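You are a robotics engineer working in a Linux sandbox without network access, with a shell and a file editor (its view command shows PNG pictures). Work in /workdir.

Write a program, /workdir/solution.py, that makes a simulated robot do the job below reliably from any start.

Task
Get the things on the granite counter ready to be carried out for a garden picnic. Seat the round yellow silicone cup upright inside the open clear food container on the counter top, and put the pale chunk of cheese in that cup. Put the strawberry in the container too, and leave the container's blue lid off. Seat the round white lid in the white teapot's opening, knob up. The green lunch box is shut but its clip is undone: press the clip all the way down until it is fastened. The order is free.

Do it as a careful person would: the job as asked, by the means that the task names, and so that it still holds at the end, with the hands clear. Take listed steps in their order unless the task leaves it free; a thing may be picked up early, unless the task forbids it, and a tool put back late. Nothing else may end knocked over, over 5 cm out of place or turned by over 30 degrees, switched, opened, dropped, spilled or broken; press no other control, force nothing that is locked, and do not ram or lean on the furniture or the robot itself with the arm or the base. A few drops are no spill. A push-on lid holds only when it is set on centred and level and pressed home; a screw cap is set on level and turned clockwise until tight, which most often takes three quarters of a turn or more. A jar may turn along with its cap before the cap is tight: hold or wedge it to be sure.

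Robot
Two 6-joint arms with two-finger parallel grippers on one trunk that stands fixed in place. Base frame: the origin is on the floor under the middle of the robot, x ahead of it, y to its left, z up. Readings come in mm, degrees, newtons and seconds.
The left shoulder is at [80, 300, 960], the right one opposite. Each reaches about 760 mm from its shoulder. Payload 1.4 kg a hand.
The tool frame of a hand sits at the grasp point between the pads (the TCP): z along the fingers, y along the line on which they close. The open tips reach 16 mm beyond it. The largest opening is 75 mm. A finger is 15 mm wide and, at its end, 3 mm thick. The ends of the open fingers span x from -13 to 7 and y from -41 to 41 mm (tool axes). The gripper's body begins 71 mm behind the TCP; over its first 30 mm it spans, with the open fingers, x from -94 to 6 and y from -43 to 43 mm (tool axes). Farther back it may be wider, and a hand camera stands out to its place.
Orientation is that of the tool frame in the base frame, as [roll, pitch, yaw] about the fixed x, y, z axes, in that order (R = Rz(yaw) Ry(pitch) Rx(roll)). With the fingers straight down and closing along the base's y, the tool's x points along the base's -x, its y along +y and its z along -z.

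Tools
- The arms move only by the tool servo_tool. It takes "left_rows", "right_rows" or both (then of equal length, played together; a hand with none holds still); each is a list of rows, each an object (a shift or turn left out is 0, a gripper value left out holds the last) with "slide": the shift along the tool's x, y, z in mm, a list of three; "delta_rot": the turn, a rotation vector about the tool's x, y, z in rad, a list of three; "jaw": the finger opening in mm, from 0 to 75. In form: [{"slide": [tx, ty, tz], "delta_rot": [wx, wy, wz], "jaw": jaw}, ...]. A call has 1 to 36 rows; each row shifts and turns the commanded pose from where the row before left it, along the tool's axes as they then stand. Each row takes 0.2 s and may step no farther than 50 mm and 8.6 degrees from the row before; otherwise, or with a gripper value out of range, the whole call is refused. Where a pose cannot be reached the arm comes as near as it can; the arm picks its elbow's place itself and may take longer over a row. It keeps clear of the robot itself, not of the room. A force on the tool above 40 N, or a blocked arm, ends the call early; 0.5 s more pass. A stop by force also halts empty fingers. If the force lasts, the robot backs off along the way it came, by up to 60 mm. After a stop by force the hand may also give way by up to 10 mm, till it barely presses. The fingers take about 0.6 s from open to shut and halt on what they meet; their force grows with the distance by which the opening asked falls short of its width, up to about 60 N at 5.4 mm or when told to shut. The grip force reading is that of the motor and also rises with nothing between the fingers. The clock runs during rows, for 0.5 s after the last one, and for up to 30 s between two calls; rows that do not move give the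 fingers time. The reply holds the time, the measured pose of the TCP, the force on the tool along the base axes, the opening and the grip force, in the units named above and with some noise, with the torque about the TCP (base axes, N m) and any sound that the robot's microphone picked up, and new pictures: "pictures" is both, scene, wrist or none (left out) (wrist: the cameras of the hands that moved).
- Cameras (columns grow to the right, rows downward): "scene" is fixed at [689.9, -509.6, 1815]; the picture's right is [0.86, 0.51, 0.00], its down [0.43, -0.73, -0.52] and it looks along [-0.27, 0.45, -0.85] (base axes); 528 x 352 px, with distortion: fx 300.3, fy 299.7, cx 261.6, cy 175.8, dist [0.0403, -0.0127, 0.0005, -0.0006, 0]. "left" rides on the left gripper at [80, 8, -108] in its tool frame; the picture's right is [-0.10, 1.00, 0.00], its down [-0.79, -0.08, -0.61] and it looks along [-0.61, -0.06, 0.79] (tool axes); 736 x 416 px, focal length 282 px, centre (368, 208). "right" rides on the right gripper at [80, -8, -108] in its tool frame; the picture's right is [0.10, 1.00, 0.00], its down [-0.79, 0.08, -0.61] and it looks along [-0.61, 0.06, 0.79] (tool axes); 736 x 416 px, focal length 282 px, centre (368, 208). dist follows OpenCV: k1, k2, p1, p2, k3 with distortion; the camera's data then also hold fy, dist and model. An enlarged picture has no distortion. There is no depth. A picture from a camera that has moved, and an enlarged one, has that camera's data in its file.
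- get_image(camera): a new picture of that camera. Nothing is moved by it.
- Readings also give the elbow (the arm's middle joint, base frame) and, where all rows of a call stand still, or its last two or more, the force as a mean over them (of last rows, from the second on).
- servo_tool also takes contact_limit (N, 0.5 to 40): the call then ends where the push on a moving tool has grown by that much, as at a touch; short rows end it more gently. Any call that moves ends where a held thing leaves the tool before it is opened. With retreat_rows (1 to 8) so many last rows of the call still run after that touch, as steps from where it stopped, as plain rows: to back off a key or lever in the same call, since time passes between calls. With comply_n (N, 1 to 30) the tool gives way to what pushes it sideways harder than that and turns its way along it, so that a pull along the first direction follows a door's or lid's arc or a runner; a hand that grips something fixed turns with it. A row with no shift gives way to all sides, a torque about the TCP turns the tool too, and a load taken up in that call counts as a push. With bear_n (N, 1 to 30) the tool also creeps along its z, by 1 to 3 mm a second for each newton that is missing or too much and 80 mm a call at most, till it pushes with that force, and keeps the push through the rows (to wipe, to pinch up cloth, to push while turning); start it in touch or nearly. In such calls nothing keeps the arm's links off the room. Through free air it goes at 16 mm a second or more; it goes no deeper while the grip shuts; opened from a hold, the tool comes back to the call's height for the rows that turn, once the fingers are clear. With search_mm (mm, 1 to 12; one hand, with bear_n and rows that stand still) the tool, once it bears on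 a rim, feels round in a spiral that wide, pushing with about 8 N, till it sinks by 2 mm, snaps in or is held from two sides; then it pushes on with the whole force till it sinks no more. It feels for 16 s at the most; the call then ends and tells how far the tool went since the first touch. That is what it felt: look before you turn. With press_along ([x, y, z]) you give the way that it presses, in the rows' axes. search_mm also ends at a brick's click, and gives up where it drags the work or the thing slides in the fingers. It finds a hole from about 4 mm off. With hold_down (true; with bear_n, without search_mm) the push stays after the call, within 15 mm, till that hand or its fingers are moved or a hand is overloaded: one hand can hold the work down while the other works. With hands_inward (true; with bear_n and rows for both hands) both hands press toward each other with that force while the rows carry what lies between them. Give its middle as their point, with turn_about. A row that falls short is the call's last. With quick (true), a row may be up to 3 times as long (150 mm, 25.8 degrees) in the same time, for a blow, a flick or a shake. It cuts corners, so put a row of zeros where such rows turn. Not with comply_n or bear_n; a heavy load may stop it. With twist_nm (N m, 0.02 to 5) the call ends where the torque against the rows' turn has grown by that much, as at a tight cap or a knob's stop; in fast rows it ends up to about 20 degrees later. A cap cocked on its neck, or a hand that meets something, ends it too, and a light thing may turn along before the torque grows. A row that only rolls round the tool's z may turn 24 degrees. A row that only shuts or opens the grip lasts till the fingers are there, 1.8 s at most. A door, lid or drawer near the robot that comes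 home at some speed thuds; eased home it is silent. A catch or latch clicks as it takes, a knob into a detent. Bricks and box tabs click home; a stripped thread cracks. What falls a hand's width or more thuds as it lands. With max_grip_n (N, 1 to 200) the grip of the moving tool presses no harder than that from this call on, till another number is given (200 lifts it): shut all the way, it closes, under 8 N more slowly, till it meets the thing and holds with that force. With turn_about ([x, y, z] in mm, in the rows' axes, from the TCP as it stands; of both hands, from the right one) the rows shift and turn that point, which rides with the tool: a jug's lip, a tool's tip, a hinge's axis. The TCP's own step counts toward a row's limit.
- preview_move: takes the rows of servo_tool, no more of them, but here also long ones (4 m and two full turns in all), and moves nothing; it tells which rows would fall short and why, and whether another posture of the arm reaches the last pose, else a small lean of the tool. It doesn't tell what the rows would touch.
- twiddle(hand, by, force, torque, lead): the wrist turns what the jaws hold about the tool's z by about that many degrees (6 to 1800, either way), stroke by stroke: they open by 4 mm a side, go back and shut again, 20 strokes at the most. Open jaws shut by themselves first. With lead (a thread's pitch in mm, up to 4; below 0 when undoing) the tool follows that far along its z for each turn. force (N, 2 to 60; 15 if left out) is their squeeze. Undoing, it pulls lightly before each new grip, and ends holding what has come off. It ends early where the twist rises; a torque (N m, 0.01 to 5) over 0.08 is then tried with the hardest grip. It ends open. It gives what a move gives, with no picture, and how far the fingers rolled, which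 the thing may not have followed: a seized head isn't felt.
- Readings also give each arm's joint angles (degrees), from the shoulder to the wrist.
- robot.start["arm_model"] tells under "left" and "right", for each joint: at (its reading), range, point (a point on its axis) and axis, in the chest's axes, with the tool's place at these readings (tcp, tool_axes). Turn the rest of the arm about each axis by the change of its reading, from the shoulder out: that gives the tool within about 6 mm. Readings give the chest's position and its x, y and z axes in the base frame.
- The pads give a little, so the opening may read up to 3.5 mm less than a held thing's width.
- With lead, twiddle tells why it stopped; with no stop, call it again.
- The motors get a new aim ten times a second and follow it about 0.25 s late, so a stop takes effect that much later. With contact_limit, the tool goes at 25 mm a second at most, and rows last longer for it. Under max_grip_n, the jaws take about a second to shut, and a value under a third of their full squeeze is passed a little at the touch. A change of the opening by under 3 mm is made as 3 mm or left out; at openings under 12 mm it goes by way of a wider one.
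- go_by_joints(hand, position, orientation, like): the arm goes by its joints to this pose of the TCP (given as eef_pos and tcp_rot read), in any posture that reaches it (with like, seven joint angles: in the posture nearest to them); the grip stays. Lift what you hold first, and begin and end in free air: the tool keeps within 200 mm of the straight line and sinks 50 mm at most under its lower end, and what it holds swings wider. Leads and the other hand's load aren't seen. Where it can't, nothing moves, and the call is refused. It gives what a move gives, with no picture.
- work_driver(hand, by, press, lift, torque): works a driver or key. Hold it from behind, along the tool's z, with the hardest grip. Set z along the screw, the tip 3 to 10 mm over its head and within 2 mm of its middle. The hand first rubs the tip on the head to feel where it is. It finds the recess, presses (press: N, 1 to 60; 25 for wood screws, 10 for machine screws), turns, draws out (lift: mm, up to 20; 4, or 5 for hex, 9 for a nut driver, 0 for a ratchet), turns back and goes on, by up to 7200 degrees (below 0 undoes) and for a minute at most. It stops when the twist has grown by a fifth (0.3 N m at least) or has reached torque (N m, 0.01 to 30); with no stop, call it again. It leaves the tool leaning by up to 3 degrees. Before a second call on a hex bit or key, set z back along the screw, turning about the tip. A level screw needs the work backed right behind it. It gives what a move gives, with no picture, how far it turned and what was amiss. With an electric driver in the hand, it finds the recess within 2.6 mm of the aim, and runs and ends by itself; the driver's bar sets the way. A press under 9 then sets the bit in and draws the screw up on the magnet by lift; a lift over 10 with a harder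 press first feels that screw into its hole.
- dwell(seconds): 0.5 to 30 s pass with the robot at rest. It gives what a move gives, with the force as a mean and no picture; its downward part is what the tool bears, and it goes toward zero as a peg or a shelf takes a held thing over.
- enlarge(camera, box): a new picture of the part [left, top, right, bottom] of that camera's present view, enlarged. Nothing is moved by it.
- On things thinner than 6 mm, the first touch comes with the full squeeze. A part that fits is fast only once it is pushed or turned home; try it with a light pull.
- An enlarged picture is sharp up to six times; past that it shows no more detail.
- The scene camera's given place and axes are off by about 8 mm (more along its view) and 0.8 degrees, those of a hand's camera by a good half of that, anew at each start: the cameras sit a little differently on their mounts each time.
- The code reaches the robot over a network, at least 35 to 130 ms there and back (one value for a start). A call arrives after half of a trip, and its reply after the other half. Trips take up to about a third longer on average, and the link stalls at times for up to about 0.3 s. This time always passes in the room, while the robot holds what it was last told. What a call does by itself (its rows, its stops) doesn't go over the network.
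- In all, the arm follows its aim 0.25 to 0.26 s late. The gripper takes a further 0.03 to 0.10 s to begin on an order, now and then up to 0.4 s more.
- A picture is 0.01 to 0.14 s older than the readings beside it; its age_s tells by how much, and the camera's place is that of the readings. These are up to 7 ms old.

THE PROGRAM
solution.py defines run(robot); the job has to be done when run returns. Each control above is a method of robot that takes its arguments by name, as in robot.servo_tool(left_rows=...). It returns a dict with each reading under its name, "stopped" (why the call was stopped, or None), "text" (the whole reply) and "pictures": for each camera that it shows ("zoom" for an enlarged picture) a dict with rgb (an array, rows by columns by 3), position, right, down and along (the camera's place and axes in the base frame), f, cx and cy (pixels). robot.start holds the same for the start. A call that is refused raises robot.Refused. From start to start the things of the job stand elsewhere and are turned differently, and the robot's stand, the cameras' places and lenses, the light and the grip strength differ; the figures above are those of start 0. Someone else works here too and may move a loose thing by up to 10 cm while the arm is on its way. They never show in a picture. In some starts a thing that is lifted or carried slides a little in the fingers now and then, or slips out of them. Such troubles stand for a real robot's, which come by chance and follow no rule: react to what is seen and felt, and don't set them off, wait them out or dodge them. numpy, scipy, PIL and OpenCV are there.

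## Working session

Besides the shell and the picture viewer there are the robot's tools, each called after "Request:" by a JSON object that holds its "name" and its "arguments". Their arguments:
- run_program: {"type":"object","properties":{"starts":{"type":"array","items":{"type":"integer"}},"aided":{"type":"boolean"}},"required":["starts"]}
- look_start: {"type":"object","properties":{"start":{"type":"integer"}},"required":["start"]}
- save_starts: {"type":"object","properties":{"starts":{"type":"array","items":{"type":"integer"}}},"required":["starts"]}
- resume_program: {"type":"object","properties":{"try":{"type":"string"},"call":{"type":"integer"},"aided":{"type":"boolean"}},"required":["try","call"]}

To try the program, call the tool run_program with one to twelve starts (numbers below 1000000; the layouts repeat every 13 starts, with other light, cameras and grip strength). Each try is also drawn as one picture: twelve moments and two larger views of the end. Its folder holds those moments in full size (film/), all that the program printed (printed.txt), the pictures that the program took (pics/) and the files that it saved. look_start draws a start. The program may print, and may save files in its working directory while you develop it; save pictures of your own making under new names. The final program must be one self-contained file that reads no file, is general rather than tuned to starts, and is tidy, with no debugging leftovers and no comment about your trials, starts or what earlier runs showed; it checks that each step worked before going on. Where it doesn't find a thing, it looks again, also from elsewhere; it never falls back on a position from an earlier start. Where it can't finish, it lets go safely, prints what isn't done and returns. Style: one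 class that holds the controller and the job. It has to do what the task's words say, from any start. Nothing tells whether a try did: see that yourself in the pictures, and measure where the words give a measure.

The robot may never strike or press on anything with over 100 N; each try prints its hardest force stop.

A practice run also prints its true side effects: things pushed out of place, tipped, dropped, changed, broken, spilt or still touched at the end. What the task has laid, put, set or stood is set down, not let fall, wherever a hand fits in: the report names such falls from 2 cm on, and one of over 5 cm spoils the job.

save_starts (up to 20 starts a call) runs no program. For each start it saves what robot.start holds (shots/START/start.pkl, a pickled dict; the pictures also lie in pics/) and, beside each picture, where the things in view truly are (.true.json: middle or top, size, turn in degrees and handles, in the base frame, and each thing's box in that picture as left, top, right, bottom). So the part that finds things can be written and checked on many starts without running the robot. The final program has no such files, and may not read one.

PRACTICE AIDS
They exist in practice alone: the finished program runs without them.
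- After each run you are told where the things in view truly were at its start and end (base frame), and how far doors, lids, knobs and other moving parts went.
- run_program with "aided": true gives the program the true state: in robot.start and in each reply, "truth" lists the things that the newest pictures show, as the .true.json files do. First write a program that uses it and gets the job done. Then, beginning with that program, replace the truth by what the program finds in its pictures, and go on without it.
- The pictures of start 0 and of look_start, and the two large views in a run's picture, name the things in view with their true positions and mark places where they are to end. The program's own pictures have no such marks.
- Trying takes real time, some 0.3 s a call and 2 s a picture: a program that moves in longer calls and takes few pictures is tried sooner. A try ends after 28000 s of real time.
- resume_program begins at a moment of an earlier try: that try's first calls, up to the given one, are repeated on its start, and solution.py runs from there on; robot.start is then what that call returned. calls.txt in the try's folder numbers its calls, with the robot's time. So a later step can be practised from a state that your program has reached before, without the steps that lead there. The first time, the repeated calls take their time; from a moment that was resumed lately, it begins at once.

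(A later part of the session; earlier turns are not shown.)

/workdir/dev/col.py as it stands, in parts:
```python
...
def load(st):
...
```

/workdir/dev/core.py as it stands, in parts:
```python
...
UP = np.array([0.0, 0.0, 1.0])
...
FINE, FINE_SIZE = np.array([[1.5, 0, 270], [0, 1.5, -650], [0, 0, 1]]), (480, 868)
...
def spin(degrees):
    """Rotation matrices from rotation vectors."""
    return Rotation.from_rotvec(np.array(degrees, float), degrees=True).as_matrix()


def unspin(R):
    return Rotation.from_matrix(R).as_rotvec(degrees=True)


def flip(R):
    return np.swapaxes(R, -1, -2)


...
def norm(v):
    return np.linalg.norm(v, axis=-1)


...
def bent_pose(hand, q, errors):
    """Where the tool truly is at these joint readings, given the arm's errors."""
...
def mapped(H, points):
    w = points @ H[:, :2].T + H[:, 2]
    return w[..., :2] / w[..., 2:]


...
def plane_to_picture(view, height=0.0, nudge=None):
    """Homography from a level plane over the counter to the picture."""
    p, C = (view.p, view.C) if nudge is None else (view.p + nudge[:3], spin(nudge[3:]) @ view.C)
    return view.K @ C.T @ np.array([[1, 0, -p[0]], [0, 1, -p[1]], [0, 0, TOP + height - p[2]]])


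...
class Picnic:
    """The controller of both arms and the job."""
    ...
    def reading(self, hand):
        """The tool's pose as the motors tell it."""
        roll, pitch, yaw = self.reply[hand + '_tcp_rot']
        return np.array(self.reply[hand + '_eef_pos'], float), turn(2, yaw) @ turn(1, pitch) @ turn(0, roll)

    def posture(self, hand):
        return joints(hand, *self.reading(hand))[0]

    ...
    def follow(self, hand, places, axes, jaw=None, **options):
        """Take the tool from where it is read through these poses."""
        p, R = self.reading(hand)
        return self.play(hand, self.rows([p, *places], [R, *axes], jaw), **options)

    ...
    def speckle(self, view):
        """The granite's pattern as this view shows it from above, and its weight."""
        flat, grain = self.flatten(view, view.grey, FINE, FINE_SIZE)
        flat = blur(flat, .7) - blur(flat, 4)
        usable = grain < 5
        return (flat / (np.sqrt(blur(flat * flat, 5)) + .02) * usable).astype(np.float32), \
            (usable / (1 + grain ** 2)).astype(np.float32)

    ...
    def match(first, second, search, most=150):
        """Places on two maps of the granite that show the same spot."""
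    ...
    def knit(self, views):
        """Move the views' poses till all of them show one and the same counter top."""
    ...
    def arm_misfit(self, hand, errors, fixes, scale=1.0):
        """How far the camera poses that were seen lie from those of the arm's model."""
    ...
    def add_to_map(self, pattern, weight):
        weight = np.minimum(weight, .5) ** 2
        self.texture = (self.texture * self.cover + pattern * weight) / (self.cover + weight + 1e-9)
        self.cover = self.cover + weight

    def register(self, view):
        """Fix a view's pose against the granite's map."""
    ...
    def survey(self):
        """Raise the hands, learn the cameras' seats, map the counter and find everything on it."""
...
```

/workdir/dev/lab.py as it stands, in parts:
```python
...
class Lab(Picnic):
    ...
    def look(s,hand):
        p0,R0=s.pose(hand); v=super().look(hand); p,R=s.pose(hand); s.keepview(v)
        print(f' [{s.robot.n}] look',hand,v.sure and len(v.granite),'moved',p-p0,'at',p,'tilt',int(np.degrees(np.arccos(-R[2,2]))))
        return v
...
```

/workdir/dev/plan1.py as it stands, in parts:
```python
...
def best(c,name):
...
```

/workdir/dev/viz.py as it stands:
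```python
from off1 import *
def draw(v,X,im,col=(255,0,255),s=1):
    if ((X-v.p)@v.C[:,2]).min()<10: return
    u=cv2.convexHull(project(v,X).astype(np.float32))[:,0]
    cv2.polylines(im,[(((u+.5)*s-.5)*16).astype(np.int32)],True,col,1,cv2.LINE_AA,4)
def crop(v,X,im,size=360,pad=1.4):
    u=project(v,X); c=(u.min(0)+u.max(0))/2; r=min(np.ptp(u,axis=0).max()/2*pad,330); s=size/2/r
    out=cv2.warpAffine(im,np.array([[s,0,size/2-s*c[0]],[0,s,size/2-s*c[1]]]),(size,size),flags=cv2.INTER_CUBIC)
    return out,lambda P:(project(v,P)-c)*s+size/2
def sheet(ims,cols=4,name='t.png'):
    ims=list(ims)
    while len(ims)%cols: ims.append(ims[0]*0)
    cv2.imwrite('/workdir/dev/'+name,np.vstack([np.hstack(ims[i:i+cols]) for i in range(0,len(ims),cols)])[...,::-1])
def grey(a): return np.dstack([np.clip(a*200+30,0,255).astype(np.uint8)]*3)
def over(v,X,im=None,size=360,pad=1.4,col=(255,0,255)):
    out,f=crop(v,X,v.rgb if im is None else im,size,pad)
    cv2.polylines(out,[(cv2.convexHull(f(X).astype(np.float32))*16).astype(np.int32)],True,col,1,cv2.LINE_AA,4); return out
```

View /workdir/dev/t.png

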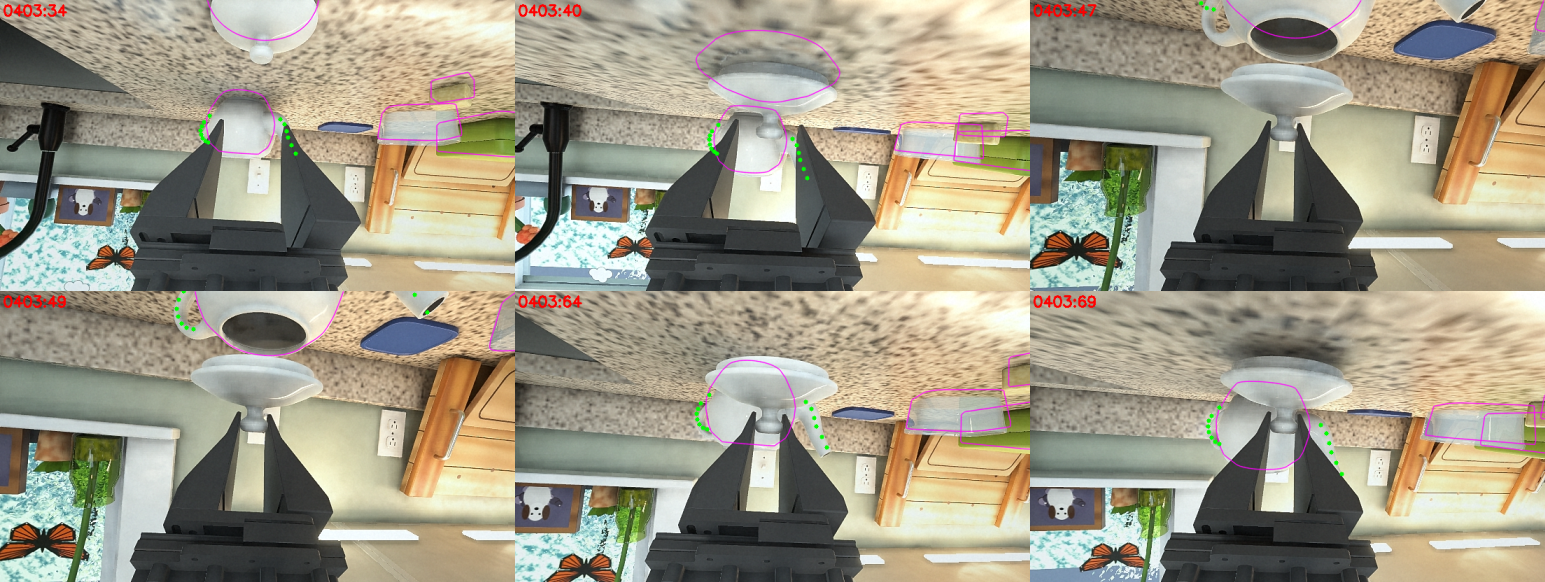

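```bash
cd /workdir/dev; cat > rows.py <<'E'
from lab import *
import sys
V,L=pickle.load(open(f'/workdir/runs/{sys.argv[1]}/log.pkl','rb')); a,b=int(sys.argv[2]),int(sys.argv[3])
c=Picnic(SimpleNamespace(start={}))
for n,name,kw,r in L:
    h='left' if 'left_rows' in kw else 'right' if 'right_rows' in kw else None
    if not h: continue
    if a<=n<=b:
        p0,R=c.reading(h); p=p0.copy(); R0=R.copy()
        for w in kw[h+'_rows']: p=p+R@w.get('slide',[0,0,0]); R=R@spin(np.degrees(w.get('delta_rot',[0,0,0])))
    c.reply=r
    if a<=n<=b: p1,R1=c.reading(h); print(n,len(kw[h+'_rows']),'asked',p-p0,unspin(R@R0.T),'went',p1-p0,unspin(R1@R0.T),'F',np.array(r[h+'_force']),'t',r['t'])
E
python3 rows.py 040_start3 46 63
```

```text
46 12 asked [222.4 -33.8 141. ] [-2.5 -0.6  5.6] went [219.2 -33.8 158.7] [-1.8 -2.8  5.2] F [-12.1  -1.7  -9.7] t 77.6
48 1 asked [ -5.7  -0.7 -18.9] [-0.9  3.7  0.3] went [ -5.2  -1.1 -22.6] [-0.9  4.5  0.4] F [5.6 1.4 4. ] t 79.0
50 3 asked [ 39.6   7.7 -28.4] [ 1.  -5.   0.4] went [ 36.8   6.2 -23.2] [ 0.7 -5.1  0.3] F [-4.3 -0.1 -2. ] t 80.7
51 1 asked [ 9.7  2.8 -9.1] [0.3 0.1 0.1] went [ 11.2   3.6 -17.6] [0.1 0.7 0.5] F [-13.2  -1.4  -6.1] t 81.4
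52 1 asked [-0.8 -0.8  8.8] [-0. -0.  0.] went [-0.1 -0.8 15.1] [ 0.2 -1.  -0.1] F [-4.7  0.  -3.8] t 82.2
53 2 asked [  0.1   0.1 -11.9] [-0.1  1.8 -0.2] went [ -0.3  -0.1 -13.3] [-0.2  1.9  0. ] F [-2.   0.2 -0.3] t 83.2
54 1 asked [-0.9  0.2 -7.5] [ 0.1 -0.  -0.2] went [  2.3   0.6 -17. ] [ 0.3  1.4 -0.3] F [12.5  1.3  5.2] t 83.9
55 1 asked [-1.7 -0.3 10.2] [ 0. -0.  0.] went [-4.3  0.1 19. ] [ 0.2 -1.2  0.1] F [-6.8 -1.9 -4.6] t 84.7
56 1 asked [ 1.3 -0.5 -9.4] [-0.  0.  0.] went [  2.5  -0.4 -19.2] [-0.1  1.2 -0.1] F [11.6  1.5  5.4] t 85.5
57 1 asked [ 0.1 -0.  10.4] [ 0. -0.  0.] went [-3.2 -0.9 22.2] [ 0.2 -1.5  0.1] F [-12.5  -0.6  -7.1] t 86.2
58 2 asked [  1.7   0.7 -12.5] [0. 0. 0.] went [  4.9   0.9 -22.2] [-0.1  1.3  0. ] F [10.5  1.2  5.6] t 87.2
59 2 asked [-1.9 -0.  10.3] [ 0. -0.  0.] went [-3.8  0.  20.9] [ 0.1 -1.3 -0. ] F [4.2 0.4 1.8] t 88.2
60 2 asked [  0.6  -0.2 -11.2] [-0.  0.  0.] went [  2.8   0.5 -21.4] [-0.1  1.2  0. ] F [10.2  0.4  4.1] t 89.1
61 2 asked [-1.  -0.6 10.7] [-0. -0.  0.] went [-4.  -0.4 22.5] [ 0.1 -1.5 -0. ] F [-7.3 -0.4 -4. ] t 90.1
62 2 asked [  1.5  -0.3 -12.4] [-0.  0.  0.] went [  5.9  -0.1 -23.2] [-0.1  1.   0. ] F [10.7  0.8  5. ] t 91.0
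63 12 asked [-189.5    4.7  -59. ] [-0.8  7.9 -0. ] went [-193.1    3.9  -52.2] [-0.9  7.4  0. ] F [ 0.4 -1.5  1.7] t 94.4
```

```bash
cd /workdir; cat > solution.py <<'E'
import sys
sys.path.insert(0,'/workdir/dev')
from lab import *
def run(robot):
    c=Lab(robot,'/workdir/runs/040_start3/surveyed.pkl'); h='right'
    for n in (1,3,6,12):
        out=[]
        for dz in (-10,10,-10,10,-10,-4,-4,4,4,10):
            p,R=c.reading(h); c.follow(h,[p+UP*dz*(i+1)/n for i in range(n)],[R]*n); out.append(round(c.reading(h)[0][2]-p[2],1))
        print(n,np.array(out),c.reading(h)[0])
E
```

```text
(no output)
```

Request:
{"name": "resume_program", "arguments": {"try": "040_start3", "call": 57}}

```text
start 3: the program ran to its end; ended at 153 s after 40 calls; force stops 0; side effects: teapot lid is still touched; picture: runs/042_start3/film.png
truly, at the start (base frame, mm): muffin cup middle [531.0, 244.0, 930.0], turned -18.0 degrees; food container middle [662.0, 124.0, 943.0], turned 115.0 degrees; parmesan chunk middle [520.0, 51.0, 927.0], turned -31.0 degrees; strawberry middle [467.0, 134.0, 928.0], turned 0.0 degrees; teapot lid middle [419.0, -221.0, 934.0], turned -2.0 degrees; teapot middle [679.0, -236.0, 973.0], turned -53.0 degrees; lunch box clip middle [591.0, 360.0, 976.0], turned to 90.0 degrees (shut 0.0, open 90.0); dishwasher start button middle [326.0, -275.0, 835.0], slid to -0.0 (shut 0.0, open 3.0); narrow cabinet drawer middle [531.0, 437.0, 775.0], slid to 0.0 (shut 0.0, open 400.0); lunch box lid middle [679.0, 362.0, 982.0], turned to -0.0 degrees (shut 0.0, open 105.0); lunch box middle [678.0, 360.0, 936.0], turned -90.0 degrees
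truly, at the end (base frame, mm): muffin cup middle [531.0, 244.0, 930.0], turned -18.0 degrees; food container middle [662.0, 124.0, 943.0], turned 115.0 degrees; parmesan chunk middle [520.0, 51.0, 927.0], turned -31.0 degrees; strawberry middle [467.0, 134.0, 928.0], turned 0.0 degrees; teapot lid middle [677.0, -241.0, 1065.0], turned 3.0 degrees; teapot middle [679.0, -237.0, 973.0], turned -53.0 degrees; lunch box clip middle [591.0, 360.0, 976.0], turned to 90.0 degrees (shut 0.0, open 90.0); garbage disposal switch middle [937.0, -180.0, 1081.0], turned to -24.0 degrees (shut -24.0, open 24.0); lunch box lid middle [679.0, 362.0, 982.0], turned to -0.0 degrees (shut 0.0, open 105.0); lid middle [822.0, 50.0, 919.0], turned -90.0 degrees; narrow cabinet drawer middle [531.0, 437.0, 775.0], slid to 0.0 (shut 0.0, open 400.0); lunch box middle [678.0, 360.0, 936.0], turned -90.0 degrees; lucky bamboo middle [892.0, -645.0, 1590.0], turned -90.0 degrees; small succulent middle [945.0, -589.0, 1187.0], turned -90.0 degrees
truly, parts that move: lunch box clip turns from 0 (shut) to 90 (open) degrees: 90 at the start, 90 to 90 on the way, 90 at the end; dishwasher start button slides from 0 (shut) to 3 (open) mm: -0 at the start, -0 to -0 on the way, -0 at the end; narrow cabinet drawer slides from 0 (shut) to 400 (open) mm: 0 at the start, 0 to 0 on the way, 0 at the end; lunch box lid turns from 0 (shut) to 105 (open) degrees: -0 at the start, -0 to -0 on the way, -0 at the end; sink tip-out front turns from 0 (shut) to 38 (open) degrees: -0 at the start, -0 to -0 on the way, -0 at the end; garbage disposal switch turns from -24 (shut) to 24 (open) degrees: -24 at the start, -24 to -24 on the way, -24 at the end
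1 [-21.5  20.9 -21.   22.8 -23.8   0.3  -0.2   1.8  11.8   6.1] [ 672.5 -240.5 1107.1]
3 [-19.1  22.  -22.4  23.4 -23.5  -0.3  -0.1   3.6   9.3   9.7] [ 672.9 -240.5 1109.7]
6 [-22.6  22.  -21.8  23.1 -23.5   0.2   0.3  -0.6  10.4  10.3] [ 673.1 -240.7 1107.5]
12 [-20.4  21.4 -21.3  20.8 -20.5  -0.2  -0.1  -0.5   9.4  12.7] [ 672.9 -240.  1108.8]
```

```bash
cd /workdir/dev; cat > reg1.py <<'E'
from viz import *
from lab import Lab
import sys,time
def ctl(run):
    c=Lab(SimpleNamespace(start={},Refused=None),f'/workdir/runs/{run}/surveyed.pkl'); V,L=pickle.load(open(f'/workdir/runs/{run}/log.pkl','rb')); return c,V,L
def mk(d):
    v=SimpleNamespace(**d); v.grey=np.log(v.rgb.mean(2,dtype=np.float32)+10); return v
if __name__=='__main__':
    c,V,L=ctl(sys.argv[1]); ims=[]
    for d in V:
        if d['n'] in map(int,sys.argv[2:]):
            v=mk(d); s,w=c.speckle(v); 
            i,j=((v.p[:2]-FINE[:2,2])/1.5).astype(int); j0=np.clip(j-130,0,868-260)
            im=np.hstack([s[j0:j0+260,:300],(c.texture*(c.cover>0))[j0:j0+260,:300]]); ims.append(grey(im/4+.5)); print(d['n'],v.sure,v.p,(w>0).sum())
    sheet(ims,2)
E
python3 reg1.py 040_start3 34 37 40 47 64 69; for r in 028_start0 034_start1 034_start9 040_start2 040_start3 040_start5 040_start12; do echo $r $(grep -c "look.*False" ../runs/$r/printed.txt) of $(grep -c "look" ../runs/$r/printed.txt) tilts $(grep "look.*False" ../runs/$r/printed.txt | awk '{print $NF}' | tr '\n' ' '); done
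```

```text
34 False [ 261.9 -229.2 1047.8] 73027
37 False [ 277.1 -229.3  985.2] 39910
40 False [ 281.3 -228.6  961.5] 28669
47 False [ 498.6 -268.9 1131.1] 54760
64 False [ 354.9 -261.5 1035.8] 66842
69 False [ 365.5 -260.4  961.9] 28522
028_start0 0 of 33 tilts
034_start1 2 of 58 tilts 75 81
034_start9 2 of 48 tilts 80 79
040_start2 0 of 28 tilts
040_start3 10 of 127 tilts 47 55 54 55 56 48 56 55 55 57
040_start5 0 of 92 tilts
040_start12 0 of 83 tilts
```

View /workdir/dev/t.png

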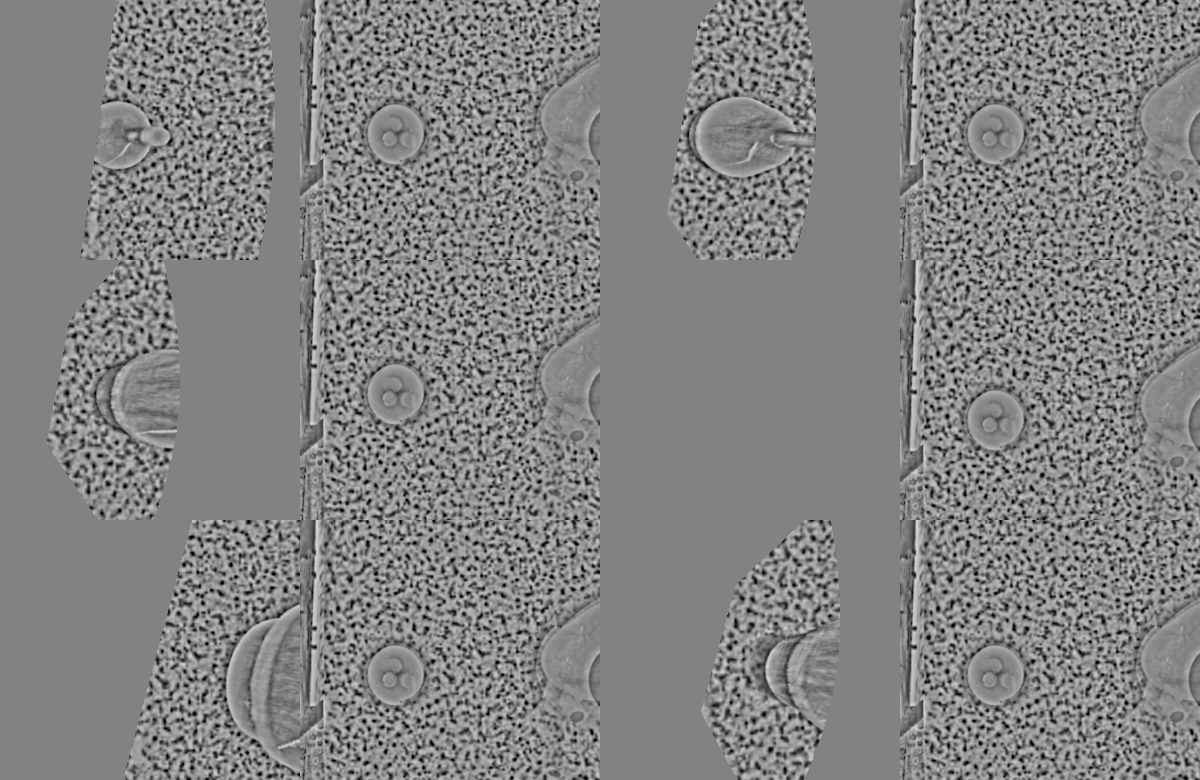

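```bash
cd /workdir/dev; cat > reg2.py <<'E'
from reg1 import *
for run in sys.argv[1:]:
  c,V,L=ctl(run); cover=c.cover*(FINE[0,0]*np.arange(FINE_SIZE[0])+FINE[0,2]>c.edge)
  for d in V:
    if d.get('sure',True): continue
    v=mk(d); p0,C0=v.p,v.C; out=[]; best=(0,0)
    for dz in (0,-6,6,-12,12,-18):
        for search in (20,45):
            v.p=p0+UP*dz; t=time.time(); pair=c.match(c.speckle(v),(c.texture,cover),search,400); n=0 if pair is None else len(pair[0]); out.append(n); best=max(best,(n,dz))
    v.p=p0+UP*best[1]; c.register(v)
    print(run,d['n'],out,round(time.time()-t,2),v.sure,v.p-p0,unspin(v.C@C0.T),np.round(v.q))
E
python3 reg2.py 040_start3 034_start1 034_start9; python3 - <<'E'
import pickle,numpy as np,sys
sys.path.insert(0,'/workdir/dev')
np.set_printoptions(suppress=True,precision=1,linewidth=200)
for r in ('040_start3','040_start2','040_start5','040_start12'):
    for m in ('surveyed','cheese'):
        d=pickle.load(open(f'/workdir/runs/{r}/{m}.pkl','rb')); print(r,m,len(d['fixes']['right']),d['errors']['right'])
E
```

```text
040_start3 34 [0, 406, 320, 392, 0, 247, 377, 376, 0, 68, 332, 351] 0.09 False [0. 0. 0.] [0. 0. 0.] [ 18. -19. 119.  29.  13.  16.]
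040_start3 37 [0, 200, 26, 382, 0, 0, 365, 363, 0, 0, 114, 317] 0.3 True [-10.7  -2.6  -9.9] [-0.1  0.  -0.5] [ 19. -22. 136.   5.  14.  14.]
040_start3 40 [0, 43, 0, 206, 0, 0, 175, 175, 0, 12, 15, 13] 0.1 False [ 0.  0. -6.] [0. 0. 0.] [ 19. -19. 139.   0.  15.  13.]
040_start3 45 [0, 239, 17, 323, 0, 15, 385, 385, 0, 0, 225, 329] 0.3 True [-10.5  -2.7 -10.4] [-0.1  0.1 -0.5] [ 19. -20. 133.   7.  15.  13.]
040_start3 47 [0, 0, 0, 15, 0, 0, 0, 67, 0, 0, 0, 156] 0.14 False [  0.   0. -18.] [0. 0. 0.] [ 5. 34. 37. 46. -1.  2.]
040_start3 64 [0, 318, 363, 364, 0, 237, 339, 339, 0, 81, 247, 317] 0.31 True [-8.6 -2.8 -8.5] [-0.   0.1 -0.2] [  9.  -2. 109.  19.   2.   4.]
040_start3 69 [0, 69, 0, 204, 0, 0, 171, 171, 0, 0, 0, 0] 0.1 False [ 0.  0. -6.] [0. 0. 0.] [  9.  -3. 127.  -7.   1.   4.]
040_start3 73 [0, 10, 0, 86, 0, 0, 0, 12, 0, 0, 0, 0] 0.07 False [ 0.  0. -6.] [0. 0. 0.] [  9.  -0. 130. -15.   1.   4.]
040_start3 105 [73, 73, 37, 68, 71, 71, 0, 62, 23, 68, 0, 23] 0.31 True [1.7 0.  1.4] [-0.   0.  -0.1] [ 6. 33. 59. 23. -0.  2.]
040_start3 153 [267, 267, 86, 202, 156, 300, 0, 0, 18, 187, 0, 0] 0.24 True [ 0.1 -0.4 -0.4] [-0.1 -0.1  0. ] [-18.  17. 101.  18.   9.  11.]
040_start3 191 [428, 428, 222, 374, 265, 473, 29, 223, 60, 347, 0, 0] 0.29 True [-0.1  0.2 -0.3] [-0.   0.   0.1] [-35.  12. 102.  35.   1.   3.]
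040_start3 202 [70, 70, 0, 0, 0, 0, 0, 0, 0, 0, 0, 0] 0.13 True [-1.1 -0.7 -0.6] [ 0.1 -0.   0.1] [-42.  -5. 135.  -7. -20. -14.]
040_start3 233 [0, 282, 146, 333, 0, 77, 318, 316, 0, 0, 358, 358] 0.26 True [-1.9  1.3 -6.4] [0.5 1.4 0.1] [-15.  50.  39.  31.   5.  -2.]
040_start3 252 [294, 294, 72, 220, 192, 344, 0, 0, 13, 194, 0, 0] 0.21 True [ 0.1 -0.   0.2] [-0.1 -0.1 -0. ] [-25.  18. 101.  17.  -4.  -4.]
040_start3 306 [0, 0, 0, 0, 0, 0, 0, 12, 0, 58, 0, 0] 0.15 False [ 0.  0. 12.] [0. 0. 0.] [-21.   3. 113.   2.  -9.  -6.]
040_start3 313 [156, 156, 0, 18, 31, 105, 0, 0, 0, 0, 0, 0] 0.13 True [ 0.1 -0.1 -0.7] [-0.  -0.  -0.1] [-21.   8. 118.  -1.  -8.  -7.]
040_start3 412 [307, 307, 122, 246, 193, 344, 0, 0, 13, 216, 0, 0] 0.23 True [ 0.1  1.2 -0.2] [-0.  -0.   0.2] [ -1.   4. 119.   5.   4. -28.]
040_start3 455 [331, 330, 194, 253, 145, 292, 12, 62, 14, 228, 0, 0] 0.21 True [-0.1  0.2 -0.8] [ 0.  -0.   0.1] [  1.   8. 112.  15.  16. -15.]
040_start3 505 [339, 339, 200, 374, 253, 377, 17, 115, 38, 284, 0, 0] 0.3 True [-0.3 -1.3 -0.3] [-0.  -0.1 -0.2] [-14.   6. 113.  17.  12. -20.]
040_start3 540 [261, 261, 33, 155, 154, 284, 0, 0, 0, 106, 0, 0] 0.25 True [ 0.1 -1.5  0.7] [-0.   0.   0.1] [-21.  40.  68.  16. -26. -40.]
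040_start3 569 [210, 210, 0, 113, 72, 227, 0, 0, 0, 30, 0, 0] 0.22 True [ 1.1 -0.8  0.3] [ 0.  -0.1 -0.1] [-16.  47.  57.  17.  10.   2.]
034_start1 55 [0, 0, 0, 0, 0, 0, 0, 0, 0, 0, 0, 0] 0.05 False [ 0.  0. 12.] [0. 0. 0.] [ 1. 44. 56.  2. -0.  2.]
034_start1 92 [0, 0, 0, 0, 0, 0, 0, 0, 0, 0, 0, 0] 0.04 False [ 0.  0. 12.] [0. 0. 0.] [  1.  42.  65. -11.   1.   2.]
034_start9 56 [0, 0, 0, 0, 0, 0, 0, 0, 0, 0, 0, 0] 0.03 False [ 0.  0. 12.] [0. 0. 0.] [ 2. 52. 45. -3. -0. -5.]
034_start9 92 [0, 0, 0, 0, 0, 0, 0, 0, 0, 0, 0, 0] 0.04 False [ 0.  0. 12.] [0. 0. 0.] [  2.  51.  46.  -1.  -1. -10.]
040_start3 surveyed 5 [ 0.3  1.  -3.3  8.   0.7 -0.1 15.4 -5.  -7.  -0.4 -1.4  0.1  0.   0.8  0.2 -0.5 -0.1 -1.3  1.9 -0.5  1.1 -0.3]
040_start3 cheese 26 [-0.3  1.4 -0.4  5.8  0.6 -2.4 13.9  1.5 -5.9 -0.1 -1.6 -0.1  1.8 -0.5 -3.3 -0.   0.4  0.3  0.2 -0.3  0.6  0.2]
040_start2 surveyed 5 [ 0.6  0.3 -0.4 -1.2  1.2 -4.2 -3.9 -1.9 -2.1 -0.2 -0.9  0.2 -0.3 -0.3 -0.7  0.   0.3 -0.3  0.2 -0.   0.2 -0.1]
040_start2 cheese 23 [ 0.7  0.2 -0.2 -1.7  1.3 -3.7 -4.8 -2.3 -1.5 -0.  -1.2  0.2  0.2  0.1 -1.2 -0.   0.5 -0.9  0.6  0.1  0.4  0.1]
040_start5 surveyed 5 [ 0.5  0.2 -1.5  5.4  1.3  1.  14.5 -5.  -6.2 -0.2 -0.1  0.2 -0.   0.  -1.5  0.1  0.3  0.2  0.3 -0.3  0.2 -0.1]
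040_start5 cheese 59 [ 0.5 -0.2 -0.2  4.2  1.3  0.9 14.7 -4.3 -4.1 -0.1 -0.3  0.2  0.6 -0.  -2.1 -0.   0.3  0.2  0.4 -0.   0.6  0.1]
040_start12 surveyed 5 [-0.2  0.5 -0.  -0.3 -0.6  0.1 -1.3 -0.2  1.1 -0.4 -1.  -0.1 -0.1 -0.2 -0.4  0.   0.2  0.4  0.1 -0.1  0.1 -0.1]
040_start12 cheese 59 [-0.2  0.1  0.8 -1.  -0.2  0.1 -0.8  1.5 -0.3 -0.1 -1.1 -0.1  0.6 -0.1 -3.7 -0.   0.4  0.1  0.6 -0.2  0.2  0.1]
```

```bash
cd /workdir/dev; cat > reg3.py <<'E'
from reg1 import *
for run in sys.argv[1:]:
    c,V,L=ctl(run); d=pickle.load(open(f'/workdir/runs/{run}/cheese.pkl','rb'))
    for h in SIDE:
        F=d['fixes'][h]; e=optimize.least_squares(lambda x:c.arm_misfit(h,x,F[5:]),c.errors[h]).x
        def miss(e,F):
            p,R=bent_pose(h,np.array([f.q for f in F]),e); o,C=c.mount[h]
            return np.c_[p+R@o-np.array([f.p for f in F]),unspin(R@C@flip(np.array([f.C for f in F])))]
        print(run,h,len(F),'mount',c.mount[h][0],'later rms: survey model',np.sqrt((miss(c.errors[h],F[5:])**2).mean(0)),'own',np.sqrt((miss(e,F[5:])**2).mean(0)))
        if h=='right' and 'start3' in run: print(miss(e,F[:5])); print(miss(c.errors[h],F[:5]))
E
python3 reg3.py 040_start3 040_start2 040_start5 040_start12 034_start9 028_start0
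```

```text
040_start3 left 100 mount [  78.2    6.8 -104.6] later rms: survey model [2.  1.  3.4 0.2 0.3 0.2] own [0.8 0.9 0.9 0.1 0.1 0.1]
040_start3 right 26 mount [  81.2   -5.7 -106.6] later rms: survey model [5.9 3.  5.3 0.6 1.1 0.5] own [1.3 1.1 1.4 0.1 0.1 0.1]
[[-0.2  0.3 -1.5  0.1 -0.   0.1]
 [-0.1 -1.6 -1.9  0.  -0.  -0.2]
 [-3.4 -1.8 14.4  0.7 -2.5 -0. ]
 [ 0.9 -0.4  1.3  0.1 -0.1 -0.3]
 [-0.2  0.3 -0.2 -0.  -0.1  0.1]]
[[ 2.   1.3  0.3  0.3 -0.   0.2]
 [-1.  -1.6 -1.7  0.2  0.4  0.1]
 [-3.5 -1.3  6.4  0.5 -0.4  0.3]
 [ 2.2 -0.2 -2.5 -0.1  0.8 -0.3]
 [ 0.2  1.9 -2.4  0.1  0.5  0.3]]
040_start2 left 14 mount [ 70.9   9.3 -94.3] later rms: survey model [0.7 1.1 0.6 0.2 0.1 0.2] own [0.4 0.8 0.4 0.1 0.1 0.1]
040_start2 right 23 mount [  81.9   -5.6 -108.9] later rms: survey model [1.3 0.8 1.2 0.1 0.1 0.2] own [0.3 0.7 0.3 0.1 0.1 0.1]
040_start5 left 42 mount [  76.7   11.1 -101.1] later rms: survey model [1.6 1.  1.5 0.1 0.2 0.2] own [0.4 0.8 0.4 0.1 0.1 0.1]
040_start5 right 59 mount [  73.6   -7.8 -103.1] later rms: survey model [3.4 1.4 2.1 0.1 0.2 0.1] own [0.3 0.8 0.4 0.  0.1 0.1]
040_start12 left 29 mount [  82.7    3.4 -109. ] later rms: survey model [1.9 1.1 1.2 0.1 0.1 0.1] own [1.1 1.  0.6 0.1 0.1 0.1]
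040_start12 right 59 mount [  77.3  -14.3 -101. ] later rms: survey model [1.4 1.5 2.6 0.2 0.2 0.2] own [0.5 1.1 0.5 0.1 0.1 0.1]
034_start9 left 14 mount [  75.1   11.5 -106.2] later rms: survey model [1.2 1.2 1.7 0.2 0.1 0.2] own [0.4 0.9 0.4 0.  0.  0.1]
034_start9 right 41 mount [  88.4  -10.3 -107.8] later rms: survey model [1.7 1.1 0.8 0.1 0.2 0.2] own [0.5 0.8 0.5 0.1 0.1 0.1]
028_start0 left 29 mount [  77.3    8.  -102.3] later rms: survey model [1.3 1.1 0.7 0.2 0.1 0.2] own [0.3 0.7 0.2 0.1 0.1 0.1]
028_start0 right 13 mount [  85.5   -4.3 -115. ] later rms: survey model [1.6 1.2 1.5 0.2 0.2 0.1] own [0.3 0.4 0.2 0.1 0.  0.1]
```

```bash
cd /workdir/dev; cat off1.py; ls ../runs/040_start3/pics | head -30; ls -d ../runs/*/surveyed.pkl; ls *.py | tr '\n' ' '
```

```text
import sys,glob,pickle,time,json
from core import *
np.set_printoptions(suppress=True,precision=1,linewidth=190)
NAME={'box':'lunch box','cup':'muffin cup','berry':'strawberry','cheese':'parmesan chunk','teapot':'teapot','lid':'teapot lid','container':'food container'}
def truth(st): return {a['name']:a for a in json.load(open(f'../shots/{st%13}/pics/000_scene.true.json'))['things']}
EDGE={0:360,1:410,2:410,3:310,4:410,5:410,6:360,7:360,8:360,9:410,10:360,11:360,12:510}
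def build(st):
    log=pickle.load(open(glob.glob(f'../runs/00[56]_start{st}/log.pkl')[0],'rb'))
    c=Picnic(SimpleNamespace(start=log[0])); V=[]
    for h in SIDE:
        L=[r for r in log[1:] if h in r.get('pictures',{})]
        c.reply=L[0]; c.calibrate(h,[(r['pictures'][h],r[h+'_finger_gap']) for r in L[:2]])
        for r in (L[1:] if len(L)==6 else L[2:7]): c.reply=r; V.append(c.view_of(h,r['pictures'][h]))
    V=c.map_counter(V); c.robot=None
    return c,V
if __name__=='__main__':
  for st in map(int,sys.argv[1:]):
    t=time.time(); c,V=build(st); t1=time.time(); T=truth(st); s=''
    pickle.dump((c,V),open(f'/tmp/sv{st}.pkl','wb'))
    A=[];B=[]
    for n in THINGS:
        at,sup=c.find(V,n)
        if at is None: s+=f' {n} NONE'; continue
        if n=='teapot': at[2]=c.teapot_yaw(V,at)
        c.at[n]=at; tr=T[NAME[n]]; d=at[:2]-tr['centre'][:2]
        if n=='teapot': d-=3.7*turn(2,tr['yaw'])[:2,0]
        if n=='box': d[0]-=3.6
        A.append(d@[1,1j]+np.array(tr['centre'][:2])@[1,1j]);B.append(np.array(tr['centre'][:2])@[1,1j])
        per=360 if n=='teapot' else 180
        s+=f' {n[:4]} {d[0]:.0f},{d[1]:.0f}'+(f',{(at[2]-tr["yaw"]+per/2)%per-per/2:.0f}°' if n in('box','cheese','teapot','container') else '')+f'({sup:.2f})'
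    A,B=np.array(A),np.array(B); k=np.linalg.lstsq(np.c_[B-B.mean(),np.ones(len(B))],A,rcond=None)[0]
    print(st,len(V),f'edge{c.edge-EDGE[st%13]:.0f} sc{100*abs(k[0])-100:.2f}',s,f't {t1-t:.0f}+{time.time()-t1:.0f}',flush=True)
000_left.json
000_left.png
000_right.json
000_right.png
000_scene.json
000_scene.png
008_left.json
008_left.png
010_left.json
010_left.png
013_left.json
013_left.png
015_left.json
015_left.png
018_left.json
018_left.png
020_left.json
020_left.png
025_right.json
025_right.png
027_right.json
027_right.png
030_right.json
030_right.png
032_right.json
032_right.png
035_right.json
035_right.png
037_right.json
037_right.png
../runs/007_start0/surveyed.pkl
../runs/008_start0/surveyed.pkl
../runs/018_start1/surveyed.pkl
../runs/018_start12/surveyed.pkl
../runs/018_start17/surveyed.pkl
../runs/018_start20/surveyed.pkl
../runs/018_start3/surveyed.pkl
../runs/021_start1/surveyed.pkl
../runs/021_start12/surveyed.pkl
../runs/021_start20/surveyed.pkl
../runs/021_start3/surveyed.pkl
../runs/028_start0/surveyed.pkl
../runs/028_start9/surveyed.pkl
../runs/034_start1/surveyed.pkl
../runs/034_start9/surveyed.pkl
../runs/040_start12/surveyed.pkl
../runs/040_start2/surveyed.pkl
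../runs/040_start3/surveyed.pkl
../runs/040_start5/surveyed.pkl
ba0.py ba1.py ba2.py bl1.py col.py core.py ctl.py dig.py dq.py e1.py ed.py feel.py fit0.py full_wrapper.py geo.py lab.py lag.py lidchk.py lidchk2.py make.py mount.py off1.py pathchk.py plan1.py plan2.py reg1.py reg2.py reg3.py rows.py showlog.py t1.py tile.py tp.py v1.py v2.py v3.py v4.py viz.py 
```

```bash
cd /workdir/dev; cat ../runs/040_start3/pics/008_left.json; cat > replay.py <<'E'
from viz import *
from PIL import Image
import re
class Replay:
    Refused=KeyError
    def __init__(s,run):
        s.L=pickle.load(open(f'/workdir/runs/{run}/log.pkl','rb'))[1]; s.i=0
        s.P=[f for f in sorted(glob.glob(f'/workdir/runs/{run}/pics/*.png')) if '/000_' not in f]; s.start=s.L[0][3]
    def servo_tool(s,**k):
        r=s.L[s.i]; s.i+=1; assert r[1]=='servo_tool',r[:2]; return r[3]
    def get_image(s,camera):
        r=s.L[s.i]; s.i+=1; assert r[1]=='get_image'; f=s.P.pop(0); j=json.load(open(f[:-3]+'json')); j['rgb']=np.array(Image.open(f))[...,:3]
        return {'pictures':{camera:j}}
def survey_views(run):
    c=Picnic(Replay(run)); out=[]
    class Stop(Exception): pass
    def mc(views): out.extend(views); raise Stop
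    c.map_counter=mc
    try: c.survey()
    except Stop: pass
    del c.map_counter; return c,out
if __name__=='__main__':
    c,V=survey_views(sys.argv[1]); c.knit(V); ims=[]
    for v in V[5:]:
        im=v.rgb.copy()
        for u in v.granite: cv2.circle(im,tuple(u.astype(int).tolist()),2,(255,0,255),-1)
        print(len(v.granite)); ims.append(cv2.resize(im,None,fx=.7,fy=.7,interpolation=cv2.INTER_AREA))
    sheet(ims,3)
E
python3 replay.py 040_start3
```

```text
{"position": [284.9, 288.3, 1176.7], "right": [0.1695, 0.9853, 0.0227], "down": [0.5169, -0.1085, 0.8491], "along": [0.839, -0.1322, -0.5277], "f": 282.2, "cx": 368.0, "cy": 208.0, "age_s": 0.046}1174
1159
1041
916
1167
```

View /workdir/dev/t.png

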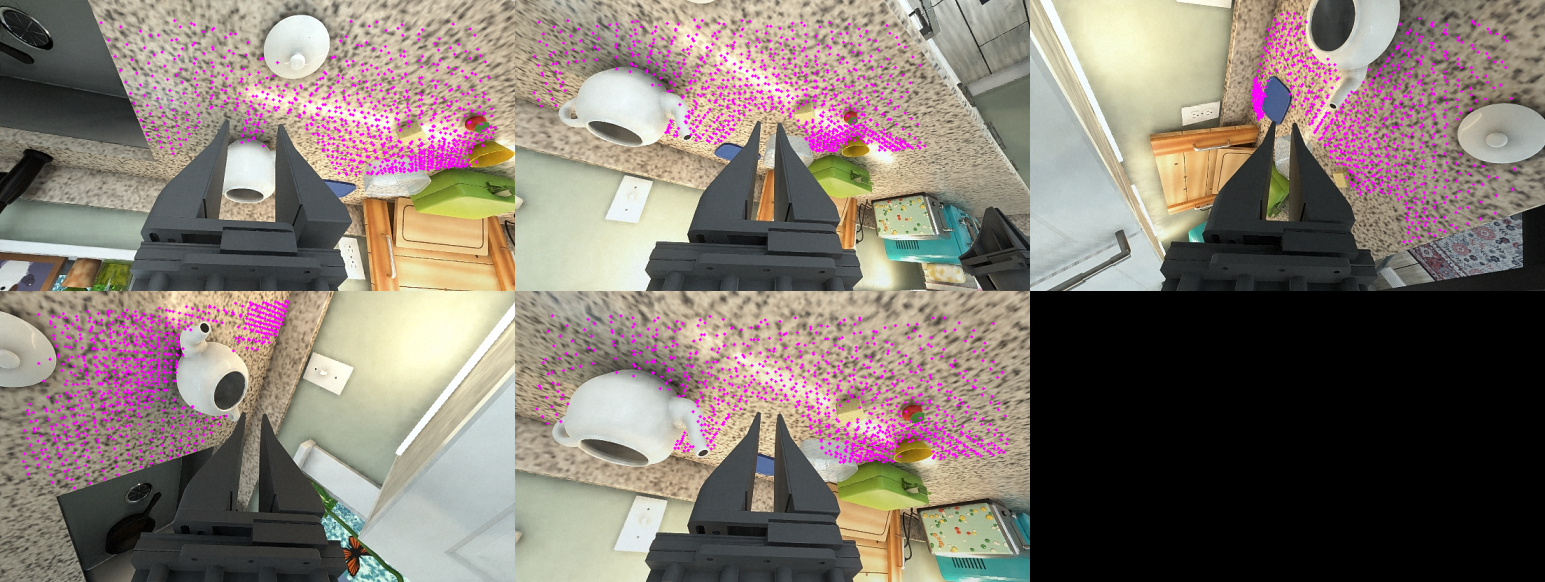

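```bash
cd /workdir/dev; cat > drift.py <<'E'
from replay import *
for run in sys.argv[1:]:
    R=Replay(run); c=Picnic(R); rel={h:[] for h in SIDE}
    for n,name,kw,r in R.L:
        if name=='servo_tool': c.reply=r
        elif name=='get_image':
            h=kw['camera']; j=json.load(open(R.P.pop(0)[:-3]+'json')); p,A=c.reading(h); rel[h].append((n,(np.array(j['position'])-p),A,c.posture(h)))
    for h in SIDE:
        o=np.median([d@A for n,d,A,q in rel[h]],0); print(run,h,o,[(n,(d-A@o).round(0).tolist()) for n,d,A,q in rel[h] if norm(d-A@o)>1.5])
E
python3 drift.py 040_start3 040_start2 040_start5 040_start12 034_start9; python3 - <<'E'
import pickle
V,L=pickle.load(open('/workdir/runs/040_start3/log.pkl','rb')); print(L[26][3].keys(), L[25][3].keys())
E
```

```text
040_start3 left [  79.     8.5 -107.1] [(13, [1.0, 2.0, 0.0]), (15, [0.0, -0.0, 2.0]), (205, [1.0, -0.0, 1.0]), (233, [-1.0, 0.0, -1.0]), (318, [1.0, 1.0, 0.0]), (320, [0.0, 1.0, 0.0]), (335, [1.0, 1.0, 0.0]), (343, [1.0, -1.0, 1.0]), (349, [0.0, 2.0, 0.0]), (376, [1.0, 1.0, 1.0]), (390, [1.0, -1.0, 2.0]), (417, [1.0, 1.0, 1.0]), (419, [1.0, -0.0, 1.0]), (460, [1.0, 0.0, 1.0]), (470, [1.0, 0.0, 1.0]), (510, [1.0, 0.0, 1.0]), (545, [2.0, -0.0, 1.0]), (574, [1.0, 1.0, 1.0])]
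040_start3 right [  80.3   -8.2 -106.6] [(27, [0.0, 0.0, -2.0]), (29, [0.0, -1.0, -1.0]), (47, [-1.0, -0.0, -2.0]), (262, [2.0, -1.0, -0.0]), (360, [0.0, 0.0, -3.0])]
040_start2 left [  79.7    8.7 -107.5] [(13, [-1.0, 1.0, 1.0]), (157, [1.0, 1.0, -1.0])]
040_start2 right [  80.1   -7.8 -106.9] []
040_start5 left [  79.9    8.6 -107.8] [(330, [1.0, 1.0, 1.0]), (360, [-0.0, 2.0, -0.0]), (366, [-1.0, 1.0, -1.0])]
040_start5 right [  80.2   -7.7 -107. ] []
040_start12 left [  80.6    7.6 -108.5] [(148, [-1.0, 1.0, 0.0])]
040_start12 right [  80.3   -7.4 -107.4] [(95, [-1.0, 0.0, -1.0]), (97, [-1.0, -0.0, -1.0]), (99, [-1.0, 0.0, -1.0]), (103, [-1.0, 1.0, -1.0]), (105, [-1.0, 1.0, -1.0]), (107, [-1.0, -0.0, -1.0]), (109, [-1.0, 0.0, -1.0]), (115, [-1.0, 0.0, -2.0]), (117, [-1.0, 0.0, -1.0]), (340, [-0.0, 0.0, -2.0])]
034_start9 left [  79.1    7.5 -107.2] [(15, [-0.0, -2.0, 0.0])]
034_start9 right [  80.8   -8.2 -107.4] [(27, [-2.0, -0.0, 0.0]), (61, [-1.0, 1.0, -1.0]), (133, [0.0, -1.0, -1.0]), (177, [0.0, -1.0, -1.0]), (246, [0.0, -1.0, -1.0])]
dict_keys(['stopped', 'text', 'taken', 'truth']) dict_keys(['stopped', 'text', 't', 'left_eef_pos', 'left_tcp_rot', 'left_force', 'left_moment', 'left_finger_gap', 'left_gripper_force', 'left_joint angles', 'left_elbow', 'right_eef_pos', 'right_tcp_rot', 'right_force', 'right_moment', 'right_finger_gap', 'right_gripper_force', 'right_joint angles', 'right_elbow', "right joints allow a turn about the tool's z of", 'chest position', 'chest axes', 'truth'])
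```

```bash
cd /workdir/dev; cat > reg4.py <<'E'
from replay import *
import copy
for run in sys.argv[1:]:
    c,V=survey_views(run); P0=[(v.p,v.C) for v in V]; c.knit(V); maps=[c.speckle(v) for v in V]; c.edge=300; print(run)
    for k,v in enumerate(V):
        c.texture*=0; c.cover*=0
        for j,m in enumerate(maps):
            if j!=k: c.add_to_map(*m)
        w=copy.copy(v); c.register(w); X=mapped(np.linalg.inv(plane_to_picture(v)),v.granite)
        print(k,len(v.granite),'knit moved',v.p-P0[k][0],unspin(v.C@P0[k][1].T),'reg',len(w.granite),w.p-v.p,unspin(w.C@v.C.T),'x',np.percentile(X[:,0],[0,100]))
E
python3 reg4.py 040_start3
```

```text
040_start3
0 1296 knit moved [-1.2  6.   7.9] [-0.2  4.4 -1.5] reg 400 [-0. -0. -0.] [ 0. -0.  0.] x [337.5 805.5]
1 1203 knit moved [-1.6  9.6  6.5] [ 2.1  4.  -1.6] reg 304 [-0.1 -0.  -0.1] [-0. -0.  0.] x [314.9 870.2]
2 1145 knit moved [ 4.5  0.8 -9.4] [ 1.6  3.9 -1.4] reg 375 [ 0.   0.  -0.1] [-0.  0.  0.] x [320.4 933.4]
3 823 knit moved [-3.1  1.5 -6.4] [ 0.6  3.9 -2.3] reg 257 [ 0. -0.  0.] [-0.  0. -0.] x [423.  942.3]
4 1204 knit moved [-1.1  8.5  5. ] [ 1.8  4.4 -1.5] reg 297 [-0.  0. -0.] [-0. -0.  0.] x [342. 882.]
5 1174 knit moved [-3.4 -6.   7.9] [-2.   5.4  1.3] reg 346 [ 0. -0. -0.] [0. 0. 0.] x [342. 750.]
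6 1159 knit moved [ 0.  -9.1  5.1] [-5.   3.9  1.4] reg 319 [-0.  0.  0.] [-0.  0. -0.] x [321.  929.6]
7 1041 knit moved [  7.7   1.2 -22.1] [-4.8  6.9  0.2] reg 333 [-0.1 -0.  -0.1] [ 0. -0. -0.] x [315. 942.]
8 916 knit moved [ -1.7  -1.3 -18.4] [-3.1  5.1  1.1] reg 262 [-0.1  0.1 -0.1] [-0. -0. -0.] x [391.5 931.5]
9 1167 knit moved [ -0.2 -11.2   4.5] [-4.3  4.6  1.2] reg 294 [ 0. -0.  0.] [ 0. -0.  0.] x [342. 930.]
```

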